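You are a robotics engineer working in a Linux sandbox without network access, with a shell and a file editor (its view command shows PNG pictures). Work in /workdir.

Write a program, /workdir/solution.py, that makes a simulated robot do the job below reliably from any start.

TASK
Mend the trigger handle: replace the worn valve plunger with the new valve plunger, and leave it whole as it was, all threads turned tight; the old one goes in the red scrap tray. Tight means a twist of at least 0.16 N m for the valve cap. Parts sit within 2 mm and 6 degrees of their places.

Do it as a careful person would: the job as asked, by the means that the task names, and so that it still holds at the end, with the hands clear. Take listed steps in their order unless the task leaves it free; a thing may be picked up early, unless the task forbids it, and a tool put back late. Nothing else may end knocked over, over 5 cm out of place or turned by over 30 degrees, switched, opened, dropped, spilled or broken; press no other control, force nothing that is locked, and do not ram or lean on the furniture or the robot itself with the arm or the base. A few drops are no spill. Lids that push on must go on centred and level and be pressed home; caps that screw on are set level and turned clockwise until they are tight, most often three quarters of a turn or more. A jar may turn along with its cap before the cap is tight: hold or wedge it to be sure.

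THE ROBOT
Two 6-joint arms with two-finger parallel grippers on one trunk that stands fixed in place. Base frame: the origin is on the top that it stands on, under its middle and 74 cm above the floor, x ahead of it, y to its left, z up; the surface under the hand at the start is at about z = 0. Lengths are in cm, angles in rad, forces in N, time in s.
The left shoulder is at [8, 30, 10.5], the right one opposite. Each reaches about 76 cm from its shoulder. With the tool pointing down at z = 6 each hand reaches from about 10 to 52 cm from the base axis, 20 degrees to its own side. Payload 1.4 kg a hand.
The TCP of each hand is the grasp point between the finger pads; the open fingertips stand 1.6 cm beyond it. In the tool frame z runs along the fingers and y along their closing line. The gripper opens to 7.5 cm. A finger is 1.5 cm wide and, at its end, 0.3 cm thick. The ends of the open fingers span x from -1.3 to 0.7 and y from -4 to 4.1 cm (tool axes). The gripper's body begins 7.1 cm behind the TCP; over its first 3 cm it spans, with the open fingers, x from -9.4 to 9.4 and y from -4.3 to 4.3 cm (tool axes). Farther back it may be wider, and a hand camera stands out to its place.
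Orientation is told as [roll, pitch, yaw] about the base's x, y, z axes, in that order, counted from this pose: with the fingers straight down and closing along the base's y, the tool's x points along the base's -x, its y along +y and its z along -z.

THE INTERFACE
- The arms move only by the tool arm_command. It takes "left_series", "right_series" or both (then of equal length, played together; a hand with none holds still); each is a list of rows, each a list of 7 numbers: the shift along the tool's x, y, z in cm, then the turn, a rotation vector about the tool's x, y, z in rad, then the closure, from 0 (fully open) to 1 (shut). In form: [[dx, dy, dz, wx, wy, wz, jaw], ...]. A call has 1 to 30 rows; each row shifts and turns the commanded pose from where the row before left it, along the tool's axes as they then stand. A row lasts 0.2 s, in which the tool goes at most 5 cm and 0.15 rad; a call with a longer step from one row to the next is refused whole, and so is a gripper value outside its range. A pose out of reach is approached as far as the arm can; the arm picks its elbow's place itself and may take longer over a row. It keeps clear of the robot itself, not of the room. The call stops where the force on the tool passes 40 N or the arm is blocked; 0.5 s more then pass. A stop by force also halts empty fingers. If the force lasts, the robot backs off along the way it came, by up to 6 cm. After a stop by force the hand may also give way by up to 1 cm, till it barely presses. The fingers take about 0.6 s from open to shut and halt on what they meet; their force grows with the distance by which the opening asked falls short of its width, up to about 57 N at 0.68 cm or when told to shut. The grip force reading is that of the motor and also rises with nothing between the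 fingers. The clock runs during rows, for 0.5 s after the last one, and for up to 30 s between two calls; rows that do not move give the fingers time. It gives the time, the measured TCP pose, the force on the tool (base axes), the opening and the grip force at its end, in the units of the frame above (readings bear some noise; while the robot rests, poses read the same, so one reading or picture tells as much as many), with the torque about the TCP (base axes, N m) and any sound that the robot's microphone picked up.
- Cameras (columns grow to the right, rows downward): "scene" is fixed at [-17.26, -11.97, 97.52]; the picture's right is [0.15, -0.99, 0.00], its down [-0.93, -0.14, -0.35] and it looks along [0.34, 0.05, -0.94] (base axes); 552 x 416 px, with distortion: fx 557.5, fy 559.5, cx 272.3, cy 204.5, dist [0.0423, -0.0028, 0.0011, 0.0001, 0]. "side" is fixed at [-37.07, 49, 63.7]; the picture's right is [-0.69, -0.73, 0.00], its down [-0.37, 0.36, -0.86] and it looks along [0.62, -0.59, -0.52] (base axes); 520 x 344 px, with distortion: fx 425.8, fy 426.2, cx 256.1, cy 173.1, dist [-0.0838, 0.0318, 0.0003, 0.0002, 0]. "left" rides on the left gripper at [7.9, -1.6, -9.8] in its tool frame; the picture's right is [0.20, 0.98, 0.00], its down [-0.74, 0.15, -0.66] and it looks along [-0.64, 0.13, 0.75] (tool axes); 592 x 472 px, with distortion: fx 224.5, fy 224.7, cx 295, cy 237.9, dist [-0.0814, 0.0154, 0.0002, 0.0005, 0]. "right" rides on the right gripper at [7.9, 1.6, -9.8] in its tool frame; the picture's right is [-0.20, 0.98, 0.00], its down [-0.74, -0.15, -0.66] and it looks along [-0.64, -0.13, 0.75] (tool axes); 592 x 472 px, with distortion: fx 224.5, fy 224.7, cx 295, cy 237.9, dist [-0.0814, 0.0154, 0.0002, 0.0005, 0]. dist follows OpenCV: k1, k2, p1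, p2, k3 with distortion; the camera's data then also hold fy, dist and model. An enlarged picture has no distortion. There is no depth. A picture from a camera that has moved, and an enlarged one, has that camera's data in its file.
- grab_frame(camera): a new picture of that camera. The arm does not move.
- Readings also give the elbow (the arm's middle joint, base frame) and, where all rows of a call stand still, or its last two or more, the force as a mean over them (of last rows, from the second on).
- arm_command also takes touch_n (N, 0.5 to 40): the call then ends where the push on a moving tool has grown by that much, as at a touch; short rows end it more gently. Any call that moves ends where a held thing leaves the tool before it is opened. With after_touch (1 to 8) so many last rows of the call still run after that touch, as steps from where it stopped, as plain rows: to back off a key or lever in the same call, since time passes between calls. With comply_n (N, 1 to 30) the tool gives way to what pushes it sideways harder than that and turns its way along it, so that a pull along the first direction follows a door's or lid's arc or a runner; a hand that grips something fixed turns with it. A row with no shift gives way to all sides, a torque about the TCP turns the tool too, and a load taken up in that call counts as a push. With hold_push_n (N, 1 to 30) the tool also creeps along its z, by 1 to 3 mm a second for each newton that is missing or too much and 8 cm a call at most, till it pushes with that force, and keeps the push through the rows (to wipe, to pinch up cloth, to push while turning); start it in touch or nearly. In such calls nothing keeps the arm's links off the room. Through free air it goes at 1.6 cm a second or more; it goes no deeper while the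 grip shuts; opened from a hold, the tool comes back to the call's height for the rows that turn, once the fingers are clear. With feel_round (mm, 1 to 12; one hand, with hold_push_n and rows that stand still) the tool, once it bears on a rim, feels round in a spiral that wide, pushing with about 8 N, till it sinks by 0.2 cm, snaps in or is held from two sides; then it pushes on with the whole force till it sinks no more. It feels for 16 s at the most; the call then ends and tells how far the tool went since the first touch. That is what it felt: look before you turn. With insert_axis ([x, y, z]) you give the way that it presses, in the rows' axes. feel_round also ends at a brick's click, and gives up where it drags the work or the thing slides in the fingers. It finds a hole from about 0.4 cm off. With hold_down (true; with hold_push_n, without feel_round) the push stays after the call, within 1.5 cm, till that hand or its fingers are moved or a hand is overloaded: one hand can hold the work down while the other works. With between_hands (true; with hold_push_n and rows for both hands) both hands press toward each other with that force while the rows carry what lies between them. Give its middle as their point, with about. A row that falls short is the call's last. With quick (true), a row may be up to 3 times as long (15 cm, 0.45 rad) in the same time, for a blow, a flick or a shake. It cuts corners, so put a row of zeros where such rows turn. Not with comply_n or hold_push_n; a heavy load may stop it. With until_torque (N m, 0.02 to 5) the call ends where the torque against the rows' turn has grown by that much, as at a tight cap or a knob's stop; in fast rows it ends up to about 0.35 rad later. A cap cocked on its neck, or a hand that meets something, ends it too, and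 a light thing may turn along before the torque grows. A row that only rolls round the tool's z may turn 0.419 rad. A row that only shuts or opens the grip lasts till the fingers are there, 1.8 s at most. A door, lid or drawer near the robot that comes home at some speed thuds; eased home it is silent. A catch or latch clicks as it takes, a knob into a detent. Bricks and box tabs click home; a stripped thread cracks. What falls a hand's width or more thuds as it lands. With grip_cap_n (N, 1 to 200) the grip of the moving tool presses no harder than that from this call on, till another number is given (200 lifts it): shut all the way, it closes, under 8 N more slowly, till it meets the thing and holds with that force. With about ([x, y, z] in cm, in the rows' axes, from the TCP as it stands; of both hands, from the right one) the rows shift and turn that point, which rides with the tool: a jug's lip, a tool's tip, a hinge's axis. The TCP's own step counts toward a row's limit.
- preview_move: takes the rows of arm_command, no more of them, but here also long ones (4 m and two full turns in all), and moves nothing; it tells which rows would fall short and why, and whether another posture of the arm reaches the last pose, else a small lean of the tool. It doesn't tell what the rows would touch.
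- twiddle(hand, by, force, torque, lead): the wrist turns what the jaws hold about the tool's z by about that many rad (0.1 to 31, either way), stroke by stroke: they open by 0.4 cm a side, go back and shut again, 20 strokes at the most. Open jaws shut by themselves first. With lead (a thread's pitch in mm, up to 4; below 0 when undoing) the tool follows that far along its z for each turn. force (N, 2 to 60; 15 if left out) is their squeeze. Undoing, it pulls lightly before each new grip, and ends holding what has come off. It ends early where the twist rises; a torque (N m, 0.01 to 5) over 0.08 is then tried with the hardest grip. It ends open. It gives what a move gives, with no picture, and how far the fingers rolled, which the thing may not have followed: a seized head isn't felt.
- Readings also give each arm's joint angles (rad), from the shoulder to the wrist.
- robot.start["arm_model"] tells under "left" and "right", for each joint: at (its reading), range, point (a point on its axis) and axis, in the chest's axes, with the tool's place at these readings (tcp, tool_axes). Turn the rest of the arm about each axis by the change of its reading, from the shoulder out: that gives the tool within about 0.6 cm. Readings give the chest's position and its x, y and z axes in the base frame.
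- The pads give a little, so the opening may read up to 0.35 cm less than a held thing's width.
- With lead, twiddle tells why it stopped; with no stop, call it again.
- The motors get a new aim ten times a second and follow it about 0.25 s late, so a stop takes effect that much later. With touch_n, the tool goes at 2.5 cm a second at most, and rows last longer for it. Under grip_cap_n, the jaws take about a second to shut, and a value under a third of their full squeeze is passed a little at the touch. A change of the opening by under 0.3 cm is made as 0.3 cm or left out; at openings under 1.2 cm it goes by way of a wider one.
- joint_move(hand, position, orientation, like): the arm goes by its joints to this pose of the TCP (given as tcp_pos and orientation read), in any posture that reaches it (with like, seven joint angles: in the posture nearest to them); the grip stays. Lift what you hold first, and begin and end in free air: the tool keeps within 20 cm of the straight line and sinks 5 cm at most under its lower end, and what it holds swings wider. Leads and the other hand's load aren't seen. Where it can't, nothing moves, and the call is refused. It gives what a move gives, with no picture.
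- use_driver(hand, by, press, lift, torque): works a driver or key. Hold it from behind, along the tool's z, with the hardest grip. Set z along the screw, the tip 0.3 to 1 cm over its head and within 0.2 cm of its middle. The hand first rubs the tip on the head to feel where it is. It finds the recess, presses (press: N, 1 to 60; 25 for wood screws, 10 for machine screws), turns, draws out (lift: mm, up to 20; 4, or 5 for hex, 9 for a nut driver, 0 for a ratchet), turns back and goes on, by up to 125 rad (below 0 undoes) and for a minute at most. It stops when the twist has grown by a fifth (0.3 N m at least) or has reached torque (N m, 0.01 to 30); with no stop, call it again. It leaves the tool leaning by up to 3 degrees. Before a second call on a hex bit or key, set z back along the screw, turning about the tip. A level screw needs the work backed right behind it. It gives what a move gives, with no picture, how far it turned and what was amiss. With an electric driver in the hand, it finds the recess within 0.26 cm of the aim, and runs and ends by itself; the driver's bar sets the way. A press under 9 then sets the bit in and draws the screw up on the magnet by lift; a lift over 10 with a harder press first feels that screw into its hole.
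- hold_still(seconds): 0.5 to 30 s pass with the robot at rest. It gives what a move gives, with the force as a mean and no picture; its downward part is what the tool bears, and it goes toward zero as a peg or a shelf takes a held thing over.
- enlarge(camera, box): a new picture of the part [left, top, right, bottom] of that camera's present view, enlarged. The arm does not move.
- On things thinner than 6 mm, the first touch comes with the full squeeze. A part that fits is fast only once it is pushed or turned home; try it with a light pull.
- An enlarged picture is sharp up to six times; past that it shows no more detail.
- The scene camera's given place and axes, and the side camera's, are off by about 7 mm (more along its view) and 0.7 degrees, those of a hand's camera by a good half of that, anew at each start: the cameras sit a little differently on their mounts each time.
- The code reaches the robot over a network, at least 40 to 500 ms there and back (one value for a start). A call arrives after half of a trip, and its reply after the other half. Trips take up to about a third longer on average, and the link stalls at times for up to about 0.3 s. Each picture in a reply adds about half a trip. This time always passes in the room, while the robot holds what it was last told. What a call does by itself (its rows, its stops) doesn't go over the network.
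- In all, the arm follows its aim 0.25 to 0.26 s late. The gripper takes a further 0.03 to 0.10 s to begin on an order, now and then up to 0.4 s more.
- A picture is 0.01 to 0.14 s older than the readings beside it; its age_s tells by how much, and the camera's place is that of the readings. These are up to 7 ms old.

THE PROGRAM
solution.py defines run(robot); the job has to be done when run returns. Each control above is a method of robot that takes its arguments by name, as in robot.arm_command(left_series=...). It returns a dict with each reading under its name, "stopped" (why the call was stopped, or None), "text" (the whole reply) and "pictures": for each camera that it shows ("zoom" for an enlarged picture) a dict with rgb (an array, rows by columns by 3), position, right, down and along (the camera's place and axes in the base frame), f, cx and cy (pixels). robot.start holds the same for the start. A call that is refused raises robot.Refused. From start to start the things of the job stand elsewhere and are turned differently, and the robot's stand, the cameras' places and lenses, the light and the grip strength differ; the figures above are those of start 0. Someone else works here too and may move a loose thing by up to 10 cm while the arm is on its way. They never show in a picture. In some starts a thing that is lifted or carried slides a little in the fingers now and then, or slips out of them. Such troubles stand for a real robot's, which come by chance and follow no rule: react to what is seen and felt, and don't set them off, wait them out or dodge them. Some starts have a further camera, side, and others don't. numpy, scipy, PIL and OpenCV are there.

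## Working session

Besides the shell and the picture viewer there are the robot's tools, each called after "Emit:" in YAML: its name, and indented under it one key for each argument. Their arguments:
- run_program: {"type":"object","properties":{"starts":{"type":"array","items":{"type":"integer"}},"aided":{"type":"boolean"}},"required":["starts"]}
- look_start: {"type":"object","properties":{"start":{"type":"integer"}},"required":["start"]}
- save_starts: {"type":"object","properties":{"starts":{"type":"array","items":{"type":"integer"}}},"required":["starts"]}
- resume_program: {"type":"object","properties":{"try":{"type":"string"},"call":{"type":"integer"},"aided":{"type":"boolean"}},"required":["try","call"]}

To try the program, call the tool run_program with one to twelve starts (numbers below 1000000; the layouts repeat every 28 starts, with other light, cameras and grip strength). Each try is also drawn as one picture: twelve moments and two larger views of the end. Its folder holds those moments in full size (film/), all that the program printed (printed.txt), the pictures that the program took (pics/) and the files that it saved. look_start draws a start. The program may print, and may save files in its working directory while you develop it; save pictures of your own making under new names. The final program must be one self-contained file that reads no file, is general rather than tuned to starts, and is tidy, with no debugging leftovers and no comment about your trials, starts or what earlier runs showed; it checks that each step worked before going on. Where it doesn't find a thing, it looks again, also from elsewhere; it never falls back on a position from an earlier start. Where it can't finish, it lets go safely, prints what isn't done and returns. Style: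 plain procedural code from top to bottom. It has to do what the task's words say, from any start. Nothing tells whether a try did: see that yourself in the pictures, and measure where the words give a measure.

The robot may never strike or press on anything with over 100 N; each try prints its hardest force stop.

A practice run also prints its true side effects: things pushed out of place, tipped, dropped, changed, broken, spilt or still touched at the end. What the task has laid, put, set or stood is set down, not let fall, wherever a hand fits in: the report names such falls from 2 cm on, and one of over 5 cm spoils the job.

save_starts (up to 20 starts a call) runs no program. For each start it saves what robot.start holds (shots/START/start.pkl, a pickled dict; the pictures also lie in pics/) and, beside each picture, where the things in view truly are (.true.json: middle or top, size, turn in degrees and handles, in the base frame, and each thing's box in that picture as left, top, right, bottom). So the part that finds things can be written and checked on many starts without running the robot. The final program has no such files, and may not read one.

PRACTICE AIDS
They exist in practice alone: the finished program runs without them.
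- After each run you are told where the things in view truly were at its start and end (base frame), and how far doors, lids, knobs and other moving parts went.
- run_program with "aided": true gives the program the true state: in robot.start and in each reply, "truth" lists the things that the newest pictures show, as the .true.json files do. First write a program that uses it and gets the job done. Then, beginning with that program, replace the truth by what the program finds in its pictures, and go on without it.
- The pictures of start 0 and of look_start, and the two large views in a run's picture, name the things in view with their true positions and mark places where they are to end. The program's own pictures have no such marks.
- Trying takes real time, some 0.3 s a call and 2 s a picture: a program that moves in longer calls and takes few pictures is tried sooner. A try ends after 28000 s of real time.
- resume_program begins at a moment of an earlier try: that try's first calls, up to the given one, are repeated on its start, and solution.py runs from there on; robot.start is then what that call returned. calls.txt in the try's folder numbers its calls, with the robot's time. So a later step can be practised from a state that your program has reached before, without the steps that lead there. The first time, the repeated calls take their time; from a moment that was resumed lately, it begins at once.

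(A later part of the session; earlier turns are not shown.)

Emit:
resume_program:
  try: "028_start13"
  call: 231
  aided: true

```text
start 13: the program ran to its end; ended at 1179 s after 403 calls; force stops 0; side effects: none; picture: runs/030_start13/film.png
truly, at the start (base frame, cm): new valve plunger middle [45.1, -22.8, 2.3], turned -139.0 degrees; valve cap middle [39.2, -24.4, 7.6], turned 135.0 degrees; red scrap tray top [60.5, -31.2, 0.4], turned 98.0 degrees; red scrap tray middle [60.5, -31.2, 1.5], turned 98.0 degrees; leaflet middle [24.3, -55.1, 13.3], turned 140.0 degrees; spares board middle [24.4, -6.0, 0.8], turned 135.0 degrees
truly, at the end (base frame, cm): new valve plunger middle [39.3, -24.4, 6.3], turned -47.0 degrees; valve spring middle [39.3, -24.4, 7.5], turned 30.0 degrees; valve cap middle [39.2, -24.4, 7.6], turned -71.0 degrees; worn valve plunger middle [60.5, -31.5, 1.1], turned 74.0 degrees; red scrap tray top [60.5, -31.2, 0.4], turned 98.0 degrees; red scrap tray middle [60.5, -31.2, 1.5], turned 98.0 degrees; spares board middle [24.6, -6.1, 0.8], turned 136.0 degrees; leaflet middle [24.3, -55.1, 13.3], turned 140.0 degrees
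```

```bash
cd /workdir; grep -v "twist_now\|roll_round\|travel\|settle 0.12" runs/030_start13/trace.txt | cut -c1-200 | head -150
```

```text
[459s c157] restored, off by [  6.25 -19.91  -1.12]
[459s c231] > find cap
[463s c232]  lookout [ 21.8 -13.    0. ] -> True 
[463s c233]   fit cap NONE TRUE [20.9, -14.1, 1.5] tilt 90 z [0.0, 3.1]
[463s c235]   fit cap NONE TRUE [20.9, -14.1, 1.5] tilt 90 z [0.0, 3.1]
[463s c235]   fallen cap share 0.75 at [ 22.1  -13.57   1.72] tilt[-55.9 -12.5] TRUE [20.9, -14.1, 1.5] tilt 90 z [0.0, 3.1]
[463s c235]  sight cap -> True 
[463s c235] find cap -> None 
[463s c235] > find spring
[470s c236]  lookout [ 29.  -27.5   0. ] -> True 
[470s c237]   fit spring NONE TRUE [29.8, -29.7, 0.7] tilt 90 z [-0.3, 1.6]
[470s c239]   fit spring NONE TRUE [29.8, -29.7, 0.7] tilt 90 z [-0.3, 1.6]
[470s c239]   fallen spring NOT TRUE [29.8, -29.7, 0.7] tilt 90 z [-0.3, 1.6]
[470s c239]  sight spring -> False 
[470s c242]  > search spring
[478s c243]   lookout [ 29.46 -29.4    0.  ] 11 0 -> True 
[478s c244]    fit spring NONE TRUE [29.8, -29.7, 0.7] tilt 90 z [-0.3, 1.6]
[478s c246]    fit spring NONE TRUE [29.8, -29.7, 0.7] tilt 90 z [-0.3, 1.6]
[478s c246]    fallen spring share 0.44 at [ 31.28 -29.29  -0.06] tilt[-56.5  -8.9] TRUE [29.8, -29.7, 0.7] tilt 90 z [-0.3, 1.6]
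[478s c246]   sight spring -> True 
[478s c246]  search spring -> None 
[478s c246] find spring -> None 
[478s c246] > find new plunger
[485s c247]  lookout [ 37.  -35.3   0. ] -> True 
[485s c248]   fit new plunger NONE TRUE [37.9, -36.1, 0.7] tilt 90 z [-0.3, 1.7]
[485s c250]   fit new plunger NONE TRUE [37.9, -36.1, 0.7] tilt 90 z [-0.3, 1.7]
[485s c250]   fallen new plunger NOT TRUE [37.9, -36.1, 0.7] tilt 90 z [-0.3, 1.7]
[485s c251]   fit new plunger NONE TRUE [37.9, -36.1, 0.7] tilt 90 z [-0.3, 1.7]
[485s c251]   fallen new plunger share 0.64 at [ 40.02 -36.22   0.93] tilt[-55.9  12.4] TRUE [37.9, -36.1, 0.7] tilt 90 z [-0.3, 1.7]
[485s c251]  sight new plunger -> True 
[485s c251] find new plunger -> None 
[485s c251] > find worn plunger
[495s c252]  lookout [ 27.  -36.6   0. ] -> True 
[495s c253]   fit worn plunger NONE TRUE [27.9, -35.9, 0.7] tilt 90 z [-0.2, 1.7]
[495s c255]   fit worn plunger NONE TRUE [27.9, -35.9, 0.7] tilt 90 z [-0.2, 1.7]
[495s c255]   fallen worn plunger share 0.68 at [ 30.01 -36.24   0.91] tilt[-54.2  18.5] TRUE [27.9, -35.9, 0.7] tilt 90 z [-0.2, 1.7]
[495s c255]  sight worn plunger -> True 
[495s c255] find worn plunger -> None 
[495s c255] > take_from_bench worn plunger
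[501s c256]  > stand_up worn plunger
[507s c258]   settle 0.15 3 -> 0.09 tcp [ 26.35 -35.09   2.76] tilt[-0.1 -0.2] slack [ -2  13  20 -23  10 -18] gap 3.23
[514s c264]   lower 1 -0.90 -> -0.16 tcp [ 26.32 -34.98   1.59] tilt[-0.1  0.1] slack [ -3  21  31 -44  -3 -18] gap 3.22
[521s c267]   close_on worn plunger 5.30 -> True tcp [ 26.1  -34.95   6.72] tilt[-1.   0.2] slack [  7 -26 -19   8  11   7] gap 0.78 foot [ 29.75 -36.2    5.8 ] tilt[-54.1  18.6]
[521s c267]   > park worn plunger ([34. -8.  0.] tilt[0. 0.], [ 22. -28.   0.] tilt[0. 0.], [38. -6.  0.] tilt[0. 0.])
[526s c269]    crowded [34. -8.  0.] -> False 
[531s c272]    settle 0.15 2 -> 0.29 tcp [34.2  -7.88  2.73] tilt[0.3 0.2] slack [ 1  7 25  4  5 -4] gap 0.78 foot [37.26 -5.51  1.9 ] tilt[-45.2 -35.1]
[536s c276]    lower 0.80 -0.90 -> 0.21 tcp [34.26 -7.91  1.96] tilt[0.3 0.2] slack [  1  18  34 -33  -3 -16] gap 0.78 foot [37.33 -5.56  1.12] tilt[-45.4 -34.8]
[542s c279]    > find worn plunger
[545s c280]     lookout [37.33 -5.56  1.12] -> True 
[545s c281]      fit worn plunger NONE TRUE [35.9, -7.0, 0.7] tilt 90 z [-0.2, 1.7]
[545s c283]      fit worn plunger NONE TRUE [35.9, -7.0, 0.7] tilt 90 z [-0.2, 1.7]
[545s c283]      fallen worn plunger share 0.48 at [26.32 -3.33  1.66] tilt[-40.2 -40.8] TRUE [35.9, -7.0, 0.7] tilt 90 z [-0.2, 1.7]
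[545s c283]     sight worn plunger -> True 
[545s c283]    find worn plunger -> None 
[545s c283]   park worn plunger ([34. -8.  0.] tilt[0. 0.], [ 22. -28.   0.] tilt[0. 0.], [38. -6.  0.] tilt[0. 0.]) -> True 
[545s c283]  stand_up worn plunger -> None 
[550s c284]  > stand_up worn plunger
[558s c287]   RESYNC
[560s c289]    RESYNC
[563s c292]    RESYNC
[563s c292]   settle 0.15 3 -> 0.72 tcp [23.72 -6.01  3.46] tilt[0.7 0.7] slack [0 0 0 0 0 0] gap 3.18
[565s c293]   lower 1 -0.90 -> 1.60 tcp [23.63 -5.96  3.35] tilt[0.5 0.8] slack [ -5  39  45 -58 -14 -13] gap 3.17
[573s c297]   close_on worn plunger 5.30 -> False tcp [23.31 -6.44  8.68] tilt[-0.6 -0.8] slack [ -2 -22 -28  16   1  -6] gap 3.01
[573s c297]   > find worn plunger
[575s c298]    lookout [26.32 -3.33  1.66] -> True 
[575s c300]     fit worn plunger NONE TRUE [35.9, -7.0, 0.7] tilt 90 z [-0.2, 1.7]
[575s c300]     fallen worn plunger share 0.78 at [37.18 -5.25  1.17] tilt[-45.8 -34.5] TRUE [35.9, -7.0, 0.7] tilt 90 z [-0.2, 1.7]
[575s c300]    sight worn plunger -> True 
[575s c300]   find worn plunger -> None 
[575s c300]  stand_up worn plunger -> None 
[580s c301]  > stand_up worn plunger
[587s c305]   settle 0.15 3 -> 0.07 tcp [33.69 -7.97  2.8 ] tilt[25.9 19.5] slack [ 10 -28 -21  26  18  -4] gap 3.3
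[595s c311]   lower 1 -0.90 -> 0.03 tcp [33.76 -7.81  1.83] tilt[26.3 19.7] slack [ -5  30  31 -40   2   0] gap 3.3
[602s c314]   close_on worn plunger 5.30 -> True tcp [33.19 -7.9   6.96] tilt[24.7 19.5] slack [  5 -29 -23  15  -6  -1] gap 0.77 foot [36.77 -5.14  6.28] tilt[-45.7 -34.5]
[602s c314]   > park worn plunger ([ 22. -24.   0.] tilt[0. 0.], [ 26. -22.   0.] tilt[0. 0.], [ 8. -8.  0.] tilt[0. 0.])
[611s c316]    crowded [ 22. -24.   0.] -> False 
[616s c319]    settle 0.15 2 -> 0.15 tcp [ 22.21 -24.63   5.49] tilt[-12.1  39.4] slack [  3 -15   4 -50  25  -2] gap 0.77 foot [ 22.25 -24.79   0.91] tilt[-1.9  8.4]
[618s c321]    lower 0.80 -0.90 -> 0.87 tcp [ 22.12 -24.54   5.42] tilt[-12.3  39.9] slack [ -2  18  23 -71  32  14] gap 0.77 foot [ 22.11 -24.65   0.84] tilt[-1.3  7.8]
[624s c324]    > find worn plunger
[630s c325]     lookout [ 22.11 -24.65   0.84] -> True 
[630s c326]      fit worn plunger share 0.83 n 140 at [ 22.   -24.48  -0.01] tilt[ 0.8 -0.6] d [-0.11  0.17 -0.85] TRUE [22.1, -24.8, 2.3] tilt 0 z [0.0, 4.5]
[630s c326]     sight worn plunger -> True 
[630s c326]    find worn plunger -> None 
[630s c326]   park worn plunger ([ 22. -24.   0.] tilt[0. 0.], [ 26. -22.   0.] tilt[0. 0.], [ 8. -8.  0.] tilt[0. 0.]) -> True 
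[630s c326]  stand_up worn plunger -> None 
[634s c329]   fit worn plunger share 0.83 n 140 at [ 21.96 -24.52  -0.06] tilt[ 1.  -0.7] d [-0.04 -0.04 -0.05] TRUE [22.1, -24.8, 2.3] tilt 0 z [0.0, 4.5]
[634s c329]  sight worn plunger -> True 
[637s c331]   fit worn plunger share 0.82 n 137 at [ 22.08 -24.51  -0.03] tilt[ 1.  -0.7] d [0.11 0.01 0.03] TRUE [22.1, -24.8, 2.3] tilt 0 z [0.0, 4.5]
[637s c331]  sight worn plunger -> True 
[642s c335]  settle 0.08 -> 0.08 tcp [ 22.03 -24.48   4.89] tilt[-0.2  0.2] slack [ 12 -18  21 -14  16   1] gap 3.17
[648s c337]  close_on worn plunger 5.30 -> True tcp [ 22.3  -24.46  10.05] tilt[ 0.4 -0.2] slack [  4 -21 -21  21   7  11] gap 0.77 foot [ 22.39 -24.48   5.15] tilt[-0.5  0.2]
[648s c338]  fit worn plunger share 0.88 n 105 at [ 22.41 -24.47   5.22] tilt[0.4 0.1] d [0.02 0.01 0.07] TRUE [22.4, -24.6, 7.4] tilt 1 z [5.2, 9.7]
[648s c338] take_from_bench worn plunger -> None 
[648s c338] > scrap worn plunger
[668s c347]  lower 1.20 -1.50 0.40 -> 0.24 tcp [ 61.23 -32.17   5.05] tilt[23.  -1.8] slack [ -7 -22  37 -27  -3  -2] gap 0.77 foot [ 63.2  -32.38   0.65] tilt[-22.6   1.1]
[678s c354]  in_tray  -> True 
[678s c354] scrap worn plunger -> True 
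[678s c354] > take_from_bench new plunger
[680s c355]  > stand_up new plunger
[690s c359]   settle 0.15 3 -> 0.14 tcp [ 35.48 -35.28   2.62] tilt[39.8 -9.1] slack [ -4 -21  -4 -15  -3  -4] gap 3.17
[698s c366]   lower 1 -0.90 -> -0.27 tcp [ 35.71 -35.13   1.45] tilt[40.6 -8.8] slack [ -8  22  20 -31   5 -10] gap 3.17
[705s c369]   close_on new plunger 5.30 -> True tcp [ 35.82 -34.81   7.23] tilt[40.4 -8.5] slack [ -1 -24 -27  21  13   2] gap 0.77 foot [ 40.46 -35.78   6.56] tilt[-56.   11.9]
[705s c369]   > park new plunger ([ 22. -24.   0.] tilt[0. 0.], [ 26. -22.   0.] tilt[0. 0.], [12. -8.  0.] tilt[0. 0.])
[711s c371]    crowded [ 22. -24.   0.] -> False 
[716s c374]    settle 0.15 2 -> 0.09 tcp [ 22.53 -24.37   5.46] tilt[-25.2  20. ] slack [-11  16  21  -2   1  -5] gap 0.77 foot [ 22.63 -24.46   0.67] tilt[-5.7  5.1]
[718s c376]    lower 0.80 -0.90 -> 0.66 tcp [ 22.09 -24.15   5.34] tilt[-26.1  20.7] slack [ -7  18  17 -33  23 -17] gap 0.77 foot [ 22.1  -24.18   0.55] tilt[-4.6  4.3]
[724s c379]    > find new plunger
[727s c380]     lookout [ 22.1  -24.18   0.55] -> True 
[727s c381]      fit new plunger NONE TRUE [20.1, -22.7, 0.7] tilt 90 z [-0.3, 1.8]
[727s c383]      fit new plunger NONE TRUE [20.1, -22.7, 0.7] tilt 90 z [-0.3, 1.8]
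[727s c383]      fallen new plunger share 0.67 at [ 21.71 -23.85   0.95] tilt[-45.4  34.9] TRUE [20.1, -22.7, 0.7] tilt 90 z [-0.3, 1.8]
[727s c383]     sight new plunger -> True 
[727s c383]    find new plunger -> None 
[727s c383]   park new plunger ([ 22. -24.   0.] tilt[0. 0.], [ 26. -22.   0.] tilt[0. 0.], [12. -8.  0.] tilt[0. 0.]) -> True 
[727s c383]  stand_up new plunger -> None 
[732s c384]  > stand_up new plunger
[739s c387]   settle 0.15 3 -> 0.09 tcp [ 18.29 -21.19   2.82] tilt[ 25.6 -19.9] slack [ 5 -1  6 17 12  7] gap 3.17
[746s c393]   lower 1 -0.90 -> 0.01 tcp [ 18.22 -21.1    1.81] tilt[ 25.7 -19.7] slack [ -9  17  38 -40 -13  30] gap 3.15
[754s c396]   close_on new plunger 5.30 -> True tcp [ 17.94 -21.26   7.49] tilt[ 25.2 -18.9] slack [  7  -5 -28  17  -6  12] gap 0.77 foot [ 21.4 -24.    6.6] tilt[-45.1  35.2]
[754s c396]   > park new plunger ([ 34. -42.   0.] tilt[0. 0.], [ 40. -38.   0.] tilt[ 0. -0.], [ 42. -14.   0.] tilt[0. 0.])
[760s c398]    crowded [ 34. -42.   0.] -> False 
[763s c399]    settle 0.15 2 -> 0.13 tcp [ 34.22 -41.35   5.46] tilt[-15.7 -37.9] slack [ -8  18  10 -10  30 -11] gap 0.77 foot [ 34.16 -41.38   0.96] tilt[-1.5 -7.3]
[768s c403]    lower 0.80 -0.90 -> 0.27 tcp [ 34.19 -41.42   4.81] tilt[-15.9 -38.6] slack [-11  21  15 -35 -38 -18] gap 0.77 foot [ 34.08 -41.52   0.31] tilt[-0.9 -6.4]
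[773s c406]    > find new plunger
[778s c407]     lookout [ 34.08 -41.52   0.31] -> True 
[778s c408]      fit new plunger share 0.95 n 159 at [ 34.   -41.77  -0.14] tilt[ 0.4 -0.7] d [-0.08 -0.25 -0.45] TRUE [33.9, -42.1, 2.3] tilt 0 z [0.0, 4.5]
[778s c408]     sight new plunger -> True 
[778s c408]    find new plunger -> None 
[778s c408]   park new plunger ([ 34. -42.   0.] tilt[0. 0.], [ 40. -38.   0.] tilt[ 0. -0.], [ 42. -14.   0.] tilt[0. 0.]) -> True 
[778s c408]  stand_up new plunger -> None 
[781s c411]   fit new plunger share 0.95 n 160 at [ 33.96 -41.82  -0.16] tilt[ 0.6 -0.6] d [-0.04 -0.05 -0.02] TRUE [33.9, -42.1, 2.3] tilt 0 z [0.0, 4.5]
[781s c411]  sight new plunger -> True 
[784s c413]   fit new plunger share 0.96 n 162 at [ 34.07 -41.79  -0.22] tilt[ 0.8 -0.9] d [ 0.11  0.02 -0.05] TRUE [33.9, -42.1, 2.3] tilt 0 z [0.0, 4.5]
[784s c413]  sight new plunger -> True 
[788s c416]  settle 0.08 -> 0.10 tcp [ 34.07 -41.83   4.73] tilt[ 0.1 -0.1] slack [  0 -29   3  18  -1  -4] gap 3.17
[794s c418]  close_on new plunger 5.30 -> True tcp [ 33.79 -41.69   9.94] tilt[-0.6  0.3] slack [  0 -31 -21  14  -1   8] gap 0.77 foot [ 33.82 -41.7    4.96] tilt[ 0.5 -0.3]
[794s c419]  fit new plunger share 0.97 n 116 at [ 33.79 -41.71   5.02] tilt[ 1.8 -0.8] d [-0.03 -0.    0.06] TRUE [33.7, -41.9, 7.4] tilt 1 z [5.1, 9.7]
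[794s c419] take_from_bench new plunger -> None 
[794s c419] > insert new plunger
[798s c421]  fit new plunger share 0.96 n 115 at [ 39.05 -23.78   7.17] tilt[ 0.  -0.3] d [-0.05  0.01  0.11] TRUE [39.1, -24.0, 9.4] tilt 1 z [7.2, 11.7]
[807s c428]  settle 0.05 -> 0.16 tcp [ 38.9  -24.24  12.25] tilt[0.6 0. ] slack [ 6 10 10 18  2  2] gap 0.77 foot [ 38.97 -24.23   7.44] tilt[0.3 0.1]
[822s c441]  lower 3.45 -0.40 -> -0.03 tcp [ 39.13 -24.19   8.77] tilt[1.  0.2] slack [  1   9  25 -18   5  -1] gap 0.77 foot [ 39.23 -24.16   3.97] tilt[-0.2 -0. ]
[827s c444] insert new plunger -> True 
[827s c444] > take_from_bench spring
[828s c445]  > stand_up spring
[838s c447]   settle 0.15 3 -> 0.06 tcp [ 28.75 -29.66   2.81] tilt[36.5  6. ] slack [ -4   6  16 -20  -8   6] gap 3.66
[845s c453]   lower 1 -0.90 -> -0.11 tcp [ 28.91 -29.75   1.66] tilt[36.9  5.8] slack [ -1  19  28 -36  -9  -1] gap 3.66
[853s c456]   close_on spring 5.30 -> True tcp [ 28.65 -29.89   7.44] tilt[36.5  4.6] slack [ -4  -7 -32  24   5   7] gap 1.23 foot [ 31.13 -29.58   5.44] tilt[-56.7  -7.8]
[853s c456]   > park spring ([ 10. -12.   0.] tilt[0. 0.], [34. -8.  0.] tilt[0. 0.], [  6. -12.   0.] tilt[0. 0.])
[859s c458]    crowded [ 10. -12.   0.] -> False 
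```

```bash
cd /workdir && wc -l src/*.py && cat dev/build.sh && cat src/a_base.py src/b_survey.py
```

```text
  283 src/a_base.py
   67 src/b_survey.py
  338 src/c_motion.py
  284 src/d_edges.py
  140 src/e_calib.py
  256 src/f_find.py
  299 src/g_parts.py
  113 src/h_cap.py
  102 src/i_run.py
 1882 total
#!/bin/bash
cd /workdir
if [ -z "$1" ]; then cat src/*.py > solution.py; else cat src/*.py dev/harness.py "$@" > solution.py; fi
python -c "compile(open('solution.py').read(),'s','exec')"
"""Mend the trigger handle: change the valve plunger and screw the cap down again.

Lengths are in cm and angles in rad. A pose is a 4 x 4 matrix in the base frame; a posture holds the six joint
angles of an arm. The handle's frame lies on the bench under the valve, with x toward the white tube.
"""
from functools import partial
from itertools import islice
from types import SimpleNamespace

import cv2
import numpy as np
from scipy.optimize import least_squares
from scipy.spatial.transform import Rotation

JOINTS = [0, 1, 3, 4, 5, 6]             # the readings that belong to the six real joints
DOWN = np.diag([-1.0, 1.0, -1.0])       # the tool's axes with the fingers straight down
UP = np.array([0.0, 0.0, 1.0])
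PAD = np.array([0.0, 0.0, 1.0])         # the middle of the finger pads in the tool frame
NECK = 6.85                             # the height of the valve's mouth

# Each part's size; the height of its foot in the valve, and from how far over that it settles by itself;
# where, how wide and how hard it is gripped; and the turns about its axis at which it looks different.
PLUNGER = SimpleNamespace(radius=0.75, height=4.5, seat=4.0, leeway=0.45, grip=3.85, width=0.8, force=30, looks=[0])
PARTS = {"cap": SimpleNamespace(radius=1.5, height=3.2, seat=6.6, leeway=0.35, grip=1.9, width=2.92, force=35,
                                looks=np.radians([0, 10, 20])),
         "spring": SimpleNamespace(radius=0.7, height=2.6, seat=6.2, leeway=1.0, grip=1.9, width=1.3, force=12,
                                   looks=np.radians(np.arange(0, 360, 36))),
         "new plunger": PLUNGER, "worn plunger": PLUNGER}


class Unfinished(Exception):
    """A step could not be done."""


class Slipped(Unfinished):
    """The part has left the fingers."""


# ---------------------------------------------------------------- geometry

def turn(vector):
    return cv2.Rodrigues(np.asarray(vector, float))[0]


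def rotvec(matrix):
    return Rotation.from_matrix(matrix).as_rotvec()


def frame(position, axes=np.eye(3)):
    pose = np.eye(4)
    pose[:3, :3], pose[:3, 3] = axes, position
    return pose


def flat(x, y, yaw):
    return frame([x, y, 0], turn([0, 0, yaw]))


def inverse(pose):
    return frame(-pose[:3, :3].T @ pose[:3, 3], pose[:3, :3].T)


def carry(pose, points):
    return np.asarray(points, float) @ pose[:3, :3].T + pose[:3, 3]


def nudge(step):
    """The pose of a small step: three shifts, then a rotation vector."""
    return frame(step[:3], turn(step[3:6]))


def step_of(pose):
    return np.r_[pose[:3, 3], rotvec(pose[:3, :3])]


def raised(pose, height):
    return frame(height * UP) @ pose


def orthonormal(matrix):
    u, _, vt = np.linalg.svd(np.array(matrix, float))
    return u @ vt


def unit(vectors):
    return vectors / np.linalg.norm(vectors, axis=-1, keepdims=True)


def lattice(*axes):
    return np.stack(np.meshgrid(*axes, indexing="ij"), -1).reshape(-1, len(axes)).astype(float)


def ramp(value, low, high):
    return np.clip((value - low) / (high - low), 0, 1)


def wrap(angle):
    return (angle + np.pi) % (2 * np.pi) - np.pi


# ---------------------------------------------------------------- the arms' kinematics and bulk

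def make_chain(zero, points, axes, tool):
    """An arm's joint axes and tool as they stand at the posture called zero."""
    return SimpleNamespace(zero=zero, points=points, axes=axes, tool=tool,
                           cross=np.array([np.cross(np.eye(3), axis) for axis in axes]))


def make_arm(start, hand):
    """An arm has two chains: one that gives its readings, and one, to be calibrated, that gives its true place."""
    model = start["arm_model"][hand]
    chest = frame(start["chest position"], orthonormal(start["chest axes"]).T)
    axes = np.array(model["axis"])[JOINTS] @ chest[:3, :3].T
    chain = make_chain(np.array(model["at"])[JOINTS], carry(chest, np.array(model["point"])[JOINTS]),
                       unit(axes),
                       chest @ frame(model["tcp"], orthonormal(model["tool_axes"]).T))
    arm = SimpleNamespace(hand=hand, read=chain, true=chain, limits=np.array(model["range"])[JOINTS],
                          heading=np.zeros(6), jaw=0.0, held=None, hold=None,
                          band=np.outer([-1, 1], [0.008, 0.015, 0.017, 0.013, 0.009, 0.013]))
    take_readings(arm, start)
    arm.command = arm.tcp
    arm.camera = inverse(arm.tcp) @ make_view(start["pictures"][hand]).pose
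    return arm


def take_readings(arm, reply):
    axes = Rotation.from_euler("xyz", reply[arm.hand + "_orientation"]).as_matrix() @ DOWN
    arm.tcp = frame(reply[arm.hand + "_tcp_pos"], axes)
    arm.reading = {key: reply[arm.hand + name] for key, name in
                   (("position", "_tcp_pos"), ("orientation", "_orientation"), ("like", "_joint angles"))}
    arm.angles = solve(arm.read, arm.tcp, np.array(reply[arm.hand + "_joint angles"])[JOINTS])[0]
    arm.gap = reply[arm.hand + "_finger_gap"]
    arm.force = np.array(reply[arm.hand + "_wrist_force"])
    arm.torque = np.array(reply[arm.hand + "_torque"])


def links(chain, postures):
    """How far each of the six links has moved from where the chain has it, for one posture or many."""
    angle = (np.asarray(postures) - chain.zero)[..., None, None]
    moves = np.zeros(angle.shape[:-2] + (4, 4))
    moves[..., :3, :3] = np.eye(3) + np.sin(angle) * chain.cross + (1 - np.cos(angle)) * (chain.cross @ chain.cross)
    moves[..., :3, 3] = chain.points - (moves[..., :3, :3] @ chain.points[..., None])[..., 0]
    moves[..., 3, 3] = 1
    for i in range(1, 6):
        moves[..., i, :, :] = moves[..., i - 1, :, :] @ moves[..., i, :, :]
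    return moves


def tool_pose(chain, posture):
    return links(chain, posture)[..., 5, :, :] @ chain.tool


def solve(chain, pose, posture):
    """The posture near the given one that has the tool at the pose, and whether there is one."""
    posture = np.array(posture, float)
    for _ in range(40):
        moves = links(chain, posture)
        now = moves[5] @ chain.tool
        error = np.r_[pose[:3, 3] - now[:3, 3], 20 * cv2.Rodrigues(pose[:3, :3] @ now[:3, :3].T)[0].ravel()]
        if np.linalg.norm(error) < 1e-3:
            break
        axes = (moves[:, :3, :3] @ chain.axes[..., None])[..., 0]
        points = (moves[:, :3, :3] @ chain.points[..., None])[..., 0] + moves[:, :3, 3]
        jacobian = np.c_[np.cross(axes, now[:3, 3] - points), 20 * axes].T
        change = np.linalg.solve(jacobian.T @ jacobian + 0.05 * np.eye(6), jacobian.T @ error)
        posture += change * min(1, 0.4 / np.abs(change).max())
    return posture, np.linalg.norm(error) < 0.02


def gripper_spheres(arm, gap):
    """Spheres (x, y, z, radius) in the tool frame that cover the gripper and its camera."""
    spheres = [(-4.4, 0, -11, 3.4), (-4.4, 0, -16, 3.4), (2, 0, -11.3, 1.2),
               (7.9, 1.6 if arm.hand == "right" else -1.6, -10, 1.9)]
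    spheres += [(x, y, -7.3, 1.6) for x in (-8, -4.4, -0.8) for y in (-4, 0, 4)]
    for rise, back in ((0.3, -0.4), (1.6, -1), (3.2, -2.4), (4.8, -4.2), (6.8, -8.4)):
        half = 0.2 + 0.15 * rise
        for x in np.linspace(0.5 - half, back, 2 + int(-back / 2)):
            spheres += [(x, side * (gap / 2 + half), 1.6 - rise, half + 0.1) for side in (-1, 1)]
    return np.array(spheres)


# Where these are among the spheres of an arm.
SHOULDER, UPPER_ARM, HAND, FINGERS = slice(0, 3), slice(2, 10), slice(19, None), slice(32, None)


def arm_spheres(arm, postures, gap):
    """Centres (posture, sphere, xyz) and radii of spheres that cover the arm and, last, what it holds."""
    chain = arm.true
    shoulder, elbow, wrist, swivel = chain.points[1:5]
    top = elbow + 5.8 * np.cross(wrist - elbow, chain.axes[2]) / np.linalg.norm(wrist - elbow)
    hand = gripper_spheres(arm, gap)
    if arm.held:
        part = PARTS[arm.held]
        axis = carry(arm.hold, lattice([0], [0], np.linspace(part.radius, part.height - part.radius, 3)))
        hand = np.vstack([hand, np.c_[axis, [part.radius] * 3]])
    groups = [(1, [(*shoulder + side * chain.axes[1], 2) for side in (-3.5, 3.5)]),
              (1, [(*shoulder + t * (elbow - shoulder), 3.4) for t in np.linspace(0, 0.85, 7)] + [(*elbow, 5)]),
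              (2, [(*top + t * (wrist - top), 3.6) for t in np.linspace(0, 1, 7)] + [(*top, 5)]),
              (3, [(*swivel + 1.8 * np.sign(chain.axes[4] @ (swivel - wrist)) * chain.axes[4], 3.8)]),
              (5, np.c_[carry(chain.tool, hand[:, :3]), hand[:, 3]])]
    link = np.concatenate([[i] * len(group) for i, group in groups])
    spheres = np.vstack([group for _, group in groups])
    moves = links(chain, np.atleast_2d(postures))[:, link]
    return (moves[..., :3, :3] @ spheres[:, :3, None])[..., 0] + moves[..., :3, 3], spheres[:, 3]


# ---------------------------------------------------------------- pictures

def make_view(picture):
    """A picture with its camera's pose (x right, y down, z along) and lens."""
    axes = orthonormal([picture["right"], picture["down"], picture["along"]]).T
    lens = np.array([[picture["f"], 0, picture["cx"]], [0, picture.get("fy", picture["f"]), picture["cy"]], [0, 0, 1]])
    return SimpleNamespace(rgb=picture["rgb"], pose=frame(picture["position"], axes), lens=lens,
                           dist=np.array(picture.get("dist", np.zeros(5)), float), maps=None, robot=None, grip=None,
                           specks={}, bare=None)


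def to_pixels(view, local):
    """Pixels of points in the camera's frame; those behind the camera or far aside land off the picture."""
    depth = np.maximum(local[..., 2], 1e-3)
    x, y = local[..., 0] / depth, local[..., 1] / depth
    k1, k2, p1, p2, k3 = view.dist
    r2 = np.minimum(x * x + y * y, 5)
    gain = 1 + r2 * (k1 + r2 * (k2 + r2 * k3))
    x, y = x * gain + p2 * r2 + 2 * x * (p1 * y + p2 * x), y * gain + p1 * r2 + 2 * y * (p1 * y + p2 * x)
    pixels = np.stack([view.lens[0, 0] * x + view.lens[0, 2], view.lens[1, 1] * y + view.lens[1, 2]], -1)
    return np.where((r2 < 5)[..., None], pixels, -1e3)


def project(view, points):
    return to_pixels(view, carry(inverse(view.pose), points))


def on_level(view, pixels, height):
    """Where the rays of these pixels meet a level plane."""
    plain = cv2.undistortPointsIter(np.array(pixels, float).reshape(-1, 1, 2), view.lens, view.dist, None, None,
                                    (cv2.TERM_CRITERIA_COUNT, 20, 0)).reshape(-1, 2)
    rays = np.c_[plain, np.ones(len(plain))] @ view.pose[:3, :3].T
    return view.pose[:3, 3] + rays * ((height - view.pose[2, 3]) / np.minimum(rays[:, 2], -1e-3))[:, None]


def pixel_index(view, pixels):
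    """Row and column of each pixel, and whether it lies in the picture."""
    size = np.array(view.rgb.shape[1::-1])
    index = np.clip(np.rint(pixels), 0, size - 1).astype(int)
    return index[..., 1], index[..., 0], ((pixels > 0) & (pixels < size - 1)).all(-1)


GREEN, WHITE, ORANGE, YELLOW, RED, BLUE, DARK = range(7)


def colour_maps(view):
    """How well each pixel agrees with each of the named colours, from 0 to 1."""
    if view.maps is None:
        rgb = cv2.GaussianBlur(view.rgb.astype(np.float32), (0, 0), 0.6)
        hue, saturation, value = np.moveaxis(cv2.cvtColor(rgb, cv2.COLOR_RGB2HSV), 2, 0)

        def tone(middle, width, least):
            near = ramp(width - np.abs((hue - middle + 180) % 360 - 180), -2, 2)
            return near * ramp(saturation, 0.75 * least, 1.25 * least) * ramp(value, 25, 45)

        green = tone(150, 28, 0.15)
        bench = np.median(value[green > 0.5]) if (green > 0.5).mean() > 0.02 else 100
        white = ramp(-saturation, -0.22, -0.14) * ramp(value, 0.8 * bench, 1.15 * bench)
        dark = ramp(-saturation, -0.35, -0.25) * ramp(-value, -1.0 * bench, -0.7 * bench)
        view.maps = np.stack([green, white, tone(20, 10, 0.35), tone(48, 13, 0.45), tone(0, 10, 0.42),
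                              tone(218, 24, 0.42), dark], -1).astype(np.float32)
    return view.maps


def robot_depth(view, arms):
    """For each pixel, how far off the nearest part of an arm is."""
    depth = np.full(view.rgb.shape[:2], 1e3, np.float32)
    spheres = [arm_spheres(arm, arm.angles, arm.gap) for arm in arms]
    local = carry(inverse(view.pose), np.vstack([centres[0] for centres, _ in spheres]))
    radii = np.concatenate([radii for _, radii in spheres])
    for i in np.argsort(-local[:, 2]):
        if local[i, 2] > radii[i] + 2:
            centre = np.clip(to_pixels(view, local[i]), -9e3, 9e3).astype(int)
            size = int(view.lens[0, 0] * (radii[i] + 0.4 + 0.005 * local[i, 2]) / local[i, 2])
            cv2.circle(depth, tuple(centre.tolist()), size, float(local[i, 2] - radii[i]), -1)
    return depth


# ---------------------------------------------------------------- finding the big things

def probes(*groups):
    """Rows of x, y, z, colour, weight: where a thing shows a colour, or (weight below 0) does not."""
    return np.vstack([np.c_[points, np.tile([colour, weight / len(points)], (len(points), 1))]
                      for points, colour, weight in groups])


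def on_leaflet(places):
    """Points on the leaflet's leaning face, from (across, share of its height)."""
    places = np.asarray(places, float)
    return np.c_[places[:, 0], 15.1 * places[:, 1] - 9.65, 26.5 * places[:, 1]]


HANDLE_PROBES = probes(
    ([[0, 0, 8.2]], YELLOW, 2), (lattice([-0.7, 0.7], [-0.7, 0.7], [8.2]), YELLOW, 2),
    (lattice([-3, 3], [-3, 3], [8.2]), YELLOW, -1), (lattice(np.arange(-10.5, -2.9, 1.5), [0], [5]), ORANGE, 4),
    (lattice([-16, -9, -5, 2, 9, 11], [-2.2, 2.2], [0.8]), WHITE, 2), (lattice([-13.5, 6.1], [-1, 1], [5.6]), DARK, 1),
    (lattice([-15, -8, 0, 9], [-5, 5], [0]), GREEN, 1), (lattice([-15, -8, 0, 9], [-6, 6], [0]), WHITE, -3))
TRAY_PROBES = probes(
    ([[0, 0, 1.5]], RED, 1), (lattice([-6, -3, 0, 3, 6], [-4, 0, 4], [2]), RED, 6),
    (lattice([-8.5, 8.5], [-3, 0, 3], [2]), RED, -2), (lattice([-5, 0, 5], [-6.5, 6.5], [2]), RED, -2))
LEAFLET_FACE = on_leaflet(lattice(np.linspace(-20, 20, 9), [0.04, 0.4, 0.8, 0.96]))
LEAFLET_PRINT = on_leaflet([[-19, 0.11], [-17, 0.1], [-4, 0.59], [-2, 0.56], [8.5, 0.57], [10.5, 0.54], [-2, 0.28]])
LEAFLET_PROBES = probes(
    (on_leaflet([[0, 0.4]]), GREEN, -0.1), (LEAFLET_FACE, WHITE, 5), (LEAFLET_FACE, GREEN, -8),
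    (LEAFLET_PRINT, ORANGE, 4), (LEAFLET_PRINT, WHITE, -5),
    (lattice(np.linspace(-20, 20, 9), [-10.7, -13], [0]), GREEN, 3),
    (lattice(np.linspace(-20, 20, 9), [-10.7], [0]), WHITE, -2),
    (on_leaflet(lattice([-22, 22], [0.05, 0.2, 0.35, 0.5])), GREEN, 2))


def agreement(views, marks, places):
    """How well the views bear out a thing at each place (x, y, yaw): about 1 for each view that shows it whole."""
    cos, sin = np.cos(places[:, 2:]), np.sin(places[:, 2:])
    points = np.stack([places[:, :1] + cos * marks[:, 0] - sin * marks[:, 1],
                       places[:, 1:2] + sin * marks[:, 0] + cos * marks[:, 1], 0 * cos + marks[:, 2]], -1)
    total = np.zeros(len(places))
    for view in views:
        local = carry(inverse(view.pose), points)
        row, column, seen = pixel_index(view, to_pixels(view, local))
        seen &= local[..., 2] < view.robot[row, column]
        total += (colour_maps(view)[row, column, marks[:, 3].astype(int)] * seen) @ marks[:, 4]
    return total / np.abs(marks[marks[:, 4] > 0, 4]).sum()


def locate(views, marks, pitch, middle=(30, 0), reach=80):
    """The place (x, y, yaw) that fits the views best, and its score. The first mark must lie over the origin."""
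    spots = lattice(np.arange(-reach, reach, pitch), np.arange(-reach, reach, pitch), [0]) + [*middle, 0]
    if marks[0, 4] > 0:
        spots = spots[agreement(views, marks[:1], spots) > 0.3]
    else:
        spots = spots[spots[:, 0] > 0]
    if not len(spots):
        return None, 0
    places = np.vstack([spots + [0, 0, yaw] for yaw in np.arange(0, 2 * np.pi, np.pi / 12)])
    scores = np.concatenate([agreement(views, marks, part) for part in np.array_split(places, len(places) // 3000 + 1)])
    best, best_score = None, 0
    for place in places[np.argsort(-scores)[:25]]:
        for scale in (0.6, 0.4, 0.2):
            near = place + lattice(*[np.arange(-2, 3)] * 3) * scale * [pitch, pitch, 0.2]
            scores = agreement(views, marks, near)
            place = near[scores >= scores.max() - 0.01].mean(0)
        if scores.max() > best_score:
            best, best_score = place, scores.max()
    return best, best_score
```

```bash
cd /workdir && cat src/f_find.py
```

```text
# ---------------------------------------------------------------- finding the small parts

def laid_flat(view, height):
    """For each cell of the bench at a height: its row and column in the view, and whether that shows it well."""
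    local = carry(inverse(view.pose), BENCH + height * UP)
    row, column, seen = pixel_index(view, to_pixels(view, local))
    steep = np.linalg.norm(local, axis=-1) < 2.4 * (view.pose[2, 3] - height)
    return row, column, seen & steep & (local[..., 2] < view.robot[row, column])


def disc(radius):
    return cv2.getStructuringElement(cv2.MORPH_ELLIPSE, (2 * int(radius / CELL) + 1,) * 2)


def specks(job, view, name):
    """Small things in a view that stand out from the green bench: how like the part each is, and its place."""
    radius, height = PARTS[name].radius, PARTS[name].height
    row, column, seen = laid_flat(view, height / 2)
    colours = smoothed(view, 0.6)[row, column]
    green = (colour_maps(view)[row, column, GREEN] > 0.3) & seen
    tint = np.clip(colours @ MIXES[UNGREEN] / 2 + 128, 0, 255).astype(np.uint8)
    around = cv2.medianBlur(tint, int(4 * (radius + 0.5) / CELL) | 1)
    excess = (tint.astype(np.float32) - around) * seen
    _, labels, sizes, _ = cv2.connectedComponentsWithStats(
        cv2.morphologyEx((excess > 14).astype(np.uint8), cv2.MORPH_CLOSE, disc(0.6)))
    known = [box for other, (_, boxes) in obstacles(job).items() if other != name for box in boxes]
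    shares = sizes[:, cv2.CC_STAT_AREA] * CELL ** 2 / (2 * radius * height)
    found = []
    for label in np.flatnonzero((shares > 0.12) & (shares < 2.5) & (sizes[:, 2:4].max(1) * CELL < 2.5 * height)):
        speck = labels == label
        place = BENCH[speck].mean(0)
        if box_distance(known, place + UP) < 0.5:
            continue
        rim = cv2.dilate(speck.astype(np.uint8), disc(2.5)) > cv2.dilate(speck.astype(np.uint8), disc(1))
        gold = np.percentile(colours[speck] @ [1, 0, -1], 85)
        hue = ramp(-gold, -25, -10) if name == "spring" else ramp(gold, -5, 60 if name == "cap" else 30)
        hue *= ramp(-colour_maps(view)[row[speck], column[speck], RED].mean(), -0.4, -0.1)
        likeness = ramp(green[rim & seen].mean(), 0.5, 0.95) * ramp(excess[speck].max(), 14, 35) * hue
        if likeness > 0.1:
            found.append((likeness * ramp(shares[label], 0, 0.5), place))
    return found


def stances(job, hold, spot, lift, ignore, bare=None):
    """The ways to have a part upright at a spot and lifted over it, as (cost, the part's pose), the best first."""
    arm, found = job.arm, []
    for roll in np.linspace(-1.6, 1.6, 17):
        pose = frame(spot, turn([0, 0, bearing(arm, spot) + roll]))
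        tool = pose @ inverse(hold)
        low = reach(arm, tool)
        high = None if low is None else leaned(arm, raised(tool, lift), low)
        if high is not None:
            cost, room = crowding(job, [low, high], 0, ignore, bare=bare)
            lean = np.linalg.norm(rotvec(tool[:3, :3].T @ tool_pose(arm.true, high)[:3, :3]))
            if room.min() > -0.4:
                found.append((cost.sum() + 0.1 * roll ** 2 + (lean if spot[2] < 1 else 20 * lean), pose))
    return sorted(found, key=lambda stance: stance[0])


def gripping(point, yaw, lean):
    """The tool with its pads at a point, the fingers leaning so far from straight down toward the yaw."""
    return frame(point, turn([0, 0, yaw]) @ turn([0, -lean, 0]) @ DOWN) @ frame(-PAD)


def hold_of(name, lean):
    """A standing part's pose in the tool frame when the fingers, with this lean, grip it."""
    return inverse(gripping(PARTS[name].grip * UP, 0, lean))


def lookout(job, spot, height=11, aside=0.0):
    """Go where the hand's camera has a spot on the bench in sight; False where there is no such place."""
    arm, options = job.arm, []
    for roll, back, lean in lattice([0, -0.7, 0.7, -1.4, 1.4], [0, 4, 10], [0, 0.3]):
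        ahead = turn([0, 0, bearing(arm, spot) + roll])[:, 0]
        posture = leaned(arm, aimed(arm, spot * [1, 1, 0] + height * UP - back * ahead, roll, lean))
        if posture is not None:
            cost, room = crowding(job, posture)
            if room[0] > 0.5:
                options.append((cost[0] + 0.2 * (roll - aside) ** 2 + 0.1 * back + lean, posture))
    return any(travel(job, posture) for _, posture in sorted(options, key=lambda option: option[0])[:2])


def see_part(job, name, guess, spread):
    """A part's pose from an enlarged view, where it is within the spreads (x, y, z, two tilts) of the guess."""
    view = look_closely(job, carry(guess, PARTS[name].height / 2 * UP), 6.5 + 4 * spread[0])
    fit = view and fit_part(view, name, guess, np.array(spread))
    return fit.pose if fit else None


def make_out(job, name, place):
    """The pose of a part that stands or lies where the hand's camera has a speck, or None."""
    middle = place + PARTS[name].height / 2 * UP
    view = look_closely(job, middle, 9)
    standing = view and fit_part(view, name, frame(place), np.array([0.6, 0.6, 0.3, 0.02, 0.02]))
    if standing:
        return frame(standing.pose[:3, 3])
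    fallen = view and fit_fallen(view, name, on_level(view, project(view, middle), PARTS[name].radius)[0])
    return fallen.pose if fallen else None


def lies(job, name):
    return job.places[name][2, 2] < 0.7


def sight(job, name):
    """Look for a part on the bench near its noted place, and note its pose; False if it is not there."""
    spot = job.places[name][:3, 3]
    pose = None if lies(job, name) else see_part(job, name, frame(spot), [0.4, 0.4, 0.25, 0.02, 0.02])
    if pose is not None:
        job.places[name] = frame(pose[:3, 3])
        return True
    job.views.append(look(job))
    near = [speck for speck in specks(job, job.views[-1], name) if np.linalg.norm(speck[1] - spot) < 12]
    for _, place in sorted(near, key=lambda speck: -speck[0])[:2]:
        pose = make_out(job, name, place)
        if pose is not None:
            job.places[name] = pose
            return True
    return False


def likeliest(job, name, ruled_out):
    """The place that the recent views together make likeliest for a part, with its score."""
    found, best = [], (0, None)
    for view in job.views[job.recent:]:
        if name not in view.specks:
            view.specks[name] = specks(job, view, name)
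        found += view.specks[name]
    for _, place in found:
        near = np.array([(likeness, *other) for likeness, other in found if np.linalg.norm(other - place) < 2.5])
        score = np.linalg.norm(near[:, 0])
        if score > best[0] and all(np.linalg.norm(place - other) > 3 for other in ruled_out):
            best = score, np.average(near[:, 1:], 0, near[:, 0])
    return best


def sweep_spots(job, first):
    """Spots from which the hand's camera covers the bench within the arm's reach, those near the first one first."""
    foot = job.arm.true.points[0] * [1, 1, 0]
    spots = [foot + radius * turn([0, 0, angle])[:, 0]
             for radius, count in ((14, 4), (28, 6), (42, 7)) for angle in np.linspace(-1.4, 1.4, count)]
    return sorted(spots, key=lambda spot: np.linalg.norm(spot - first))


def search(job, name):
    """Find a part on the bench: go and look where the views suggest it, and take more views where they do not."""
    last = job.places.pop(name, job.places["handle"])[:3, 3]
    ruled_out, spots = [], sweep_spots(job, last)
    while len(ruled_out) < 12:
        score, place = likeliest(job, name, ruled_out)
        if score > (0.55 if spots else 0.2):
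            job.places[name] = frame(place)
            if any(lookout(job, place, 11, aside) and sight(job, name) for aside in (0, 1.4)[:1 + (score > 0.8)]):
                return
            ruled_out.append(place)
            del job.places[name]
        elif not spots:
            break
        elif lookout(job, spots.pop(0), 15):
            job.views += [look(job, camera) for camera in [job.arm.hand, *job.cameras[:len(spots) % 2]]]
    raise Unfinished(f"the {name} was not found")


def fresh_views(job):
    """New views from all cameras; from now on the older ones only tell where the bench is bare."""
    job.recent = len(job.views)
    job.views += [look(job, camera) for camera in [job.arm.hand, *job.cameras]]
    return job.views[job.recent:]


def find(job, name):
    """Make sure of a part's pose: look for it where it was last, and then everywhere."""
    if not (name in job.places and lookout(job, job.places[name][:3, 3]) and sight(job, name)):
        fresh_views(job)
        search(job, name)


def find_tray(job):
    """Note where the tray stands now, from new views; more are taken as long as they do not show it."""
    spots = sweep_spots(job, job.places.get("tray", job.places["handle"])[:3, 3])
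    while True:
        place, score = locate(fresh_views(job), TRAY_PROBES, 2)
        if score > 0.5:
            job.places["tray"] = flat(*place)
            return
        while spots and not lookout(job, spots[0], 15):
            del spots[0]
        if not spots:
            raise Unfinished("the scrap tray was not found")
        del spots[0]


def in_tray(job):
    """Whether something small is to be seen on the tray's floor, from one side or another."""
    floor = carry(job.places["tray"], lattice(np.arange(-5.5, 5.6, CELL), np.arange(-3.5, 3.6, CELL), [0.8]))
    for aside in (None, 1.4, -1.4):
        if aside is None or lookout(job, job.places["tray"][:3, 3], 14, aside):
            view = look(job)
            row, column, seen = pixel_index(view, project(view, floor))
            seen &= view.robot[row, column] > 500
            other = seen & (colour_maps(view)[row, column, RED] < 0.2)
            if 1 < other.sum() * CELL ** 2 < 0.35 * seen.sum() * CELL ** 2:
                return True
    return False


def bare_map(job, spot=None):
    """For each cell of the bench, how far round it the views have shown green; close to a spot all counts as bare."""
    for view in job.views:
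        if view.bare is None:
            row, column, seen = laid_flat(view, 0)
            view.bare = seen & (colour_maps(view)[row, column, GREEN] > 0.3)
    bare = np.any([view.bare for view in job.views], 0)
    if spot is not None:
        bare |= np.linalg.norm(BENCH - spot, axis=-1) < 4
    bare = cv2.morphologyEx(bare.astype(np.uint8), cv2.MORPH_CLOSE, disc(0.3))
    return cv2.distanceTransform(bare, cv2.DIST_L2, 5) * CELL


def bare_spots(job):
    """Places on the bench with nothing but green to be seen round them, the handiest first."""
    room, spots = bare_map(job)[::8, ::8].ravel(), BENCH[::8, ::8].reshape(-1, 3)
    for name, (_, boxes) in obstacles(job).items():
        room = np.minimum(room, box_distance(boxes, spots) - (2 if name in PARTS or name == "leaflet" else 0))
    radius = np.linalg.norm(spots - job.arm.true.points[0] * [1, 1, 0], axis=1)
    cost = 0.05 * np.linalg.norm(spots - job.valve, axis=1) + 0.08 * np.abs(radius - 23)
    cost += 0.5 * np.maximum(6 - room, 0)
    order = np.argsort(cost)
    return spots[order[(room[order] > 3) & (np.abs(radius[order] - 28) < 12)]]


def survey(job):
    """Find the leaflet, the handle and the tray, and take the arm that is nearer to the valve."""
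    views = {name: make_view(picture) for name, picture in job.robot.start["pictures"].items()}
    for view in views.values():
        view.robot = robot_depth(view, [job.arm, job.other])
    job.views = [views[name] for name in job.cameras]
    good_views, all_views = list(job.views), list(views.values())
    for swing in (-0.6, -0.6, 0.6, 0.6, 0, 0, None):
        for name, marks, pitch, among, least in (("leaflet", LEAFLET_PROBES, 3, all_views, 0.45),
                                                 ("handle", HANDLE_PROBES, 1, good_views, 0.45),
                                                 ("tray", TRAY_PROBES, 2, good_views, 0.5)):
            place, score = locate(among, marks, pitch)
            if score > least:
                job.places[name] = flat(*place)
        if "handle" in job.places:
            break
        if swing is None:
            raise Unfinished("the trigger handle was not found")
        job.arm, job.other = job.other, job.arm
        lookout(job, job.arm.true.points[0] + 18 * turn([0, 0, swing])[:, 0], 20)
        good_views = all_views = fresh_views(job)
    if (job.places["handle"][1, 3] > 0) != (job.arm.hand == "left"):
        job.arm, job.other = job.other, job.arm
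```

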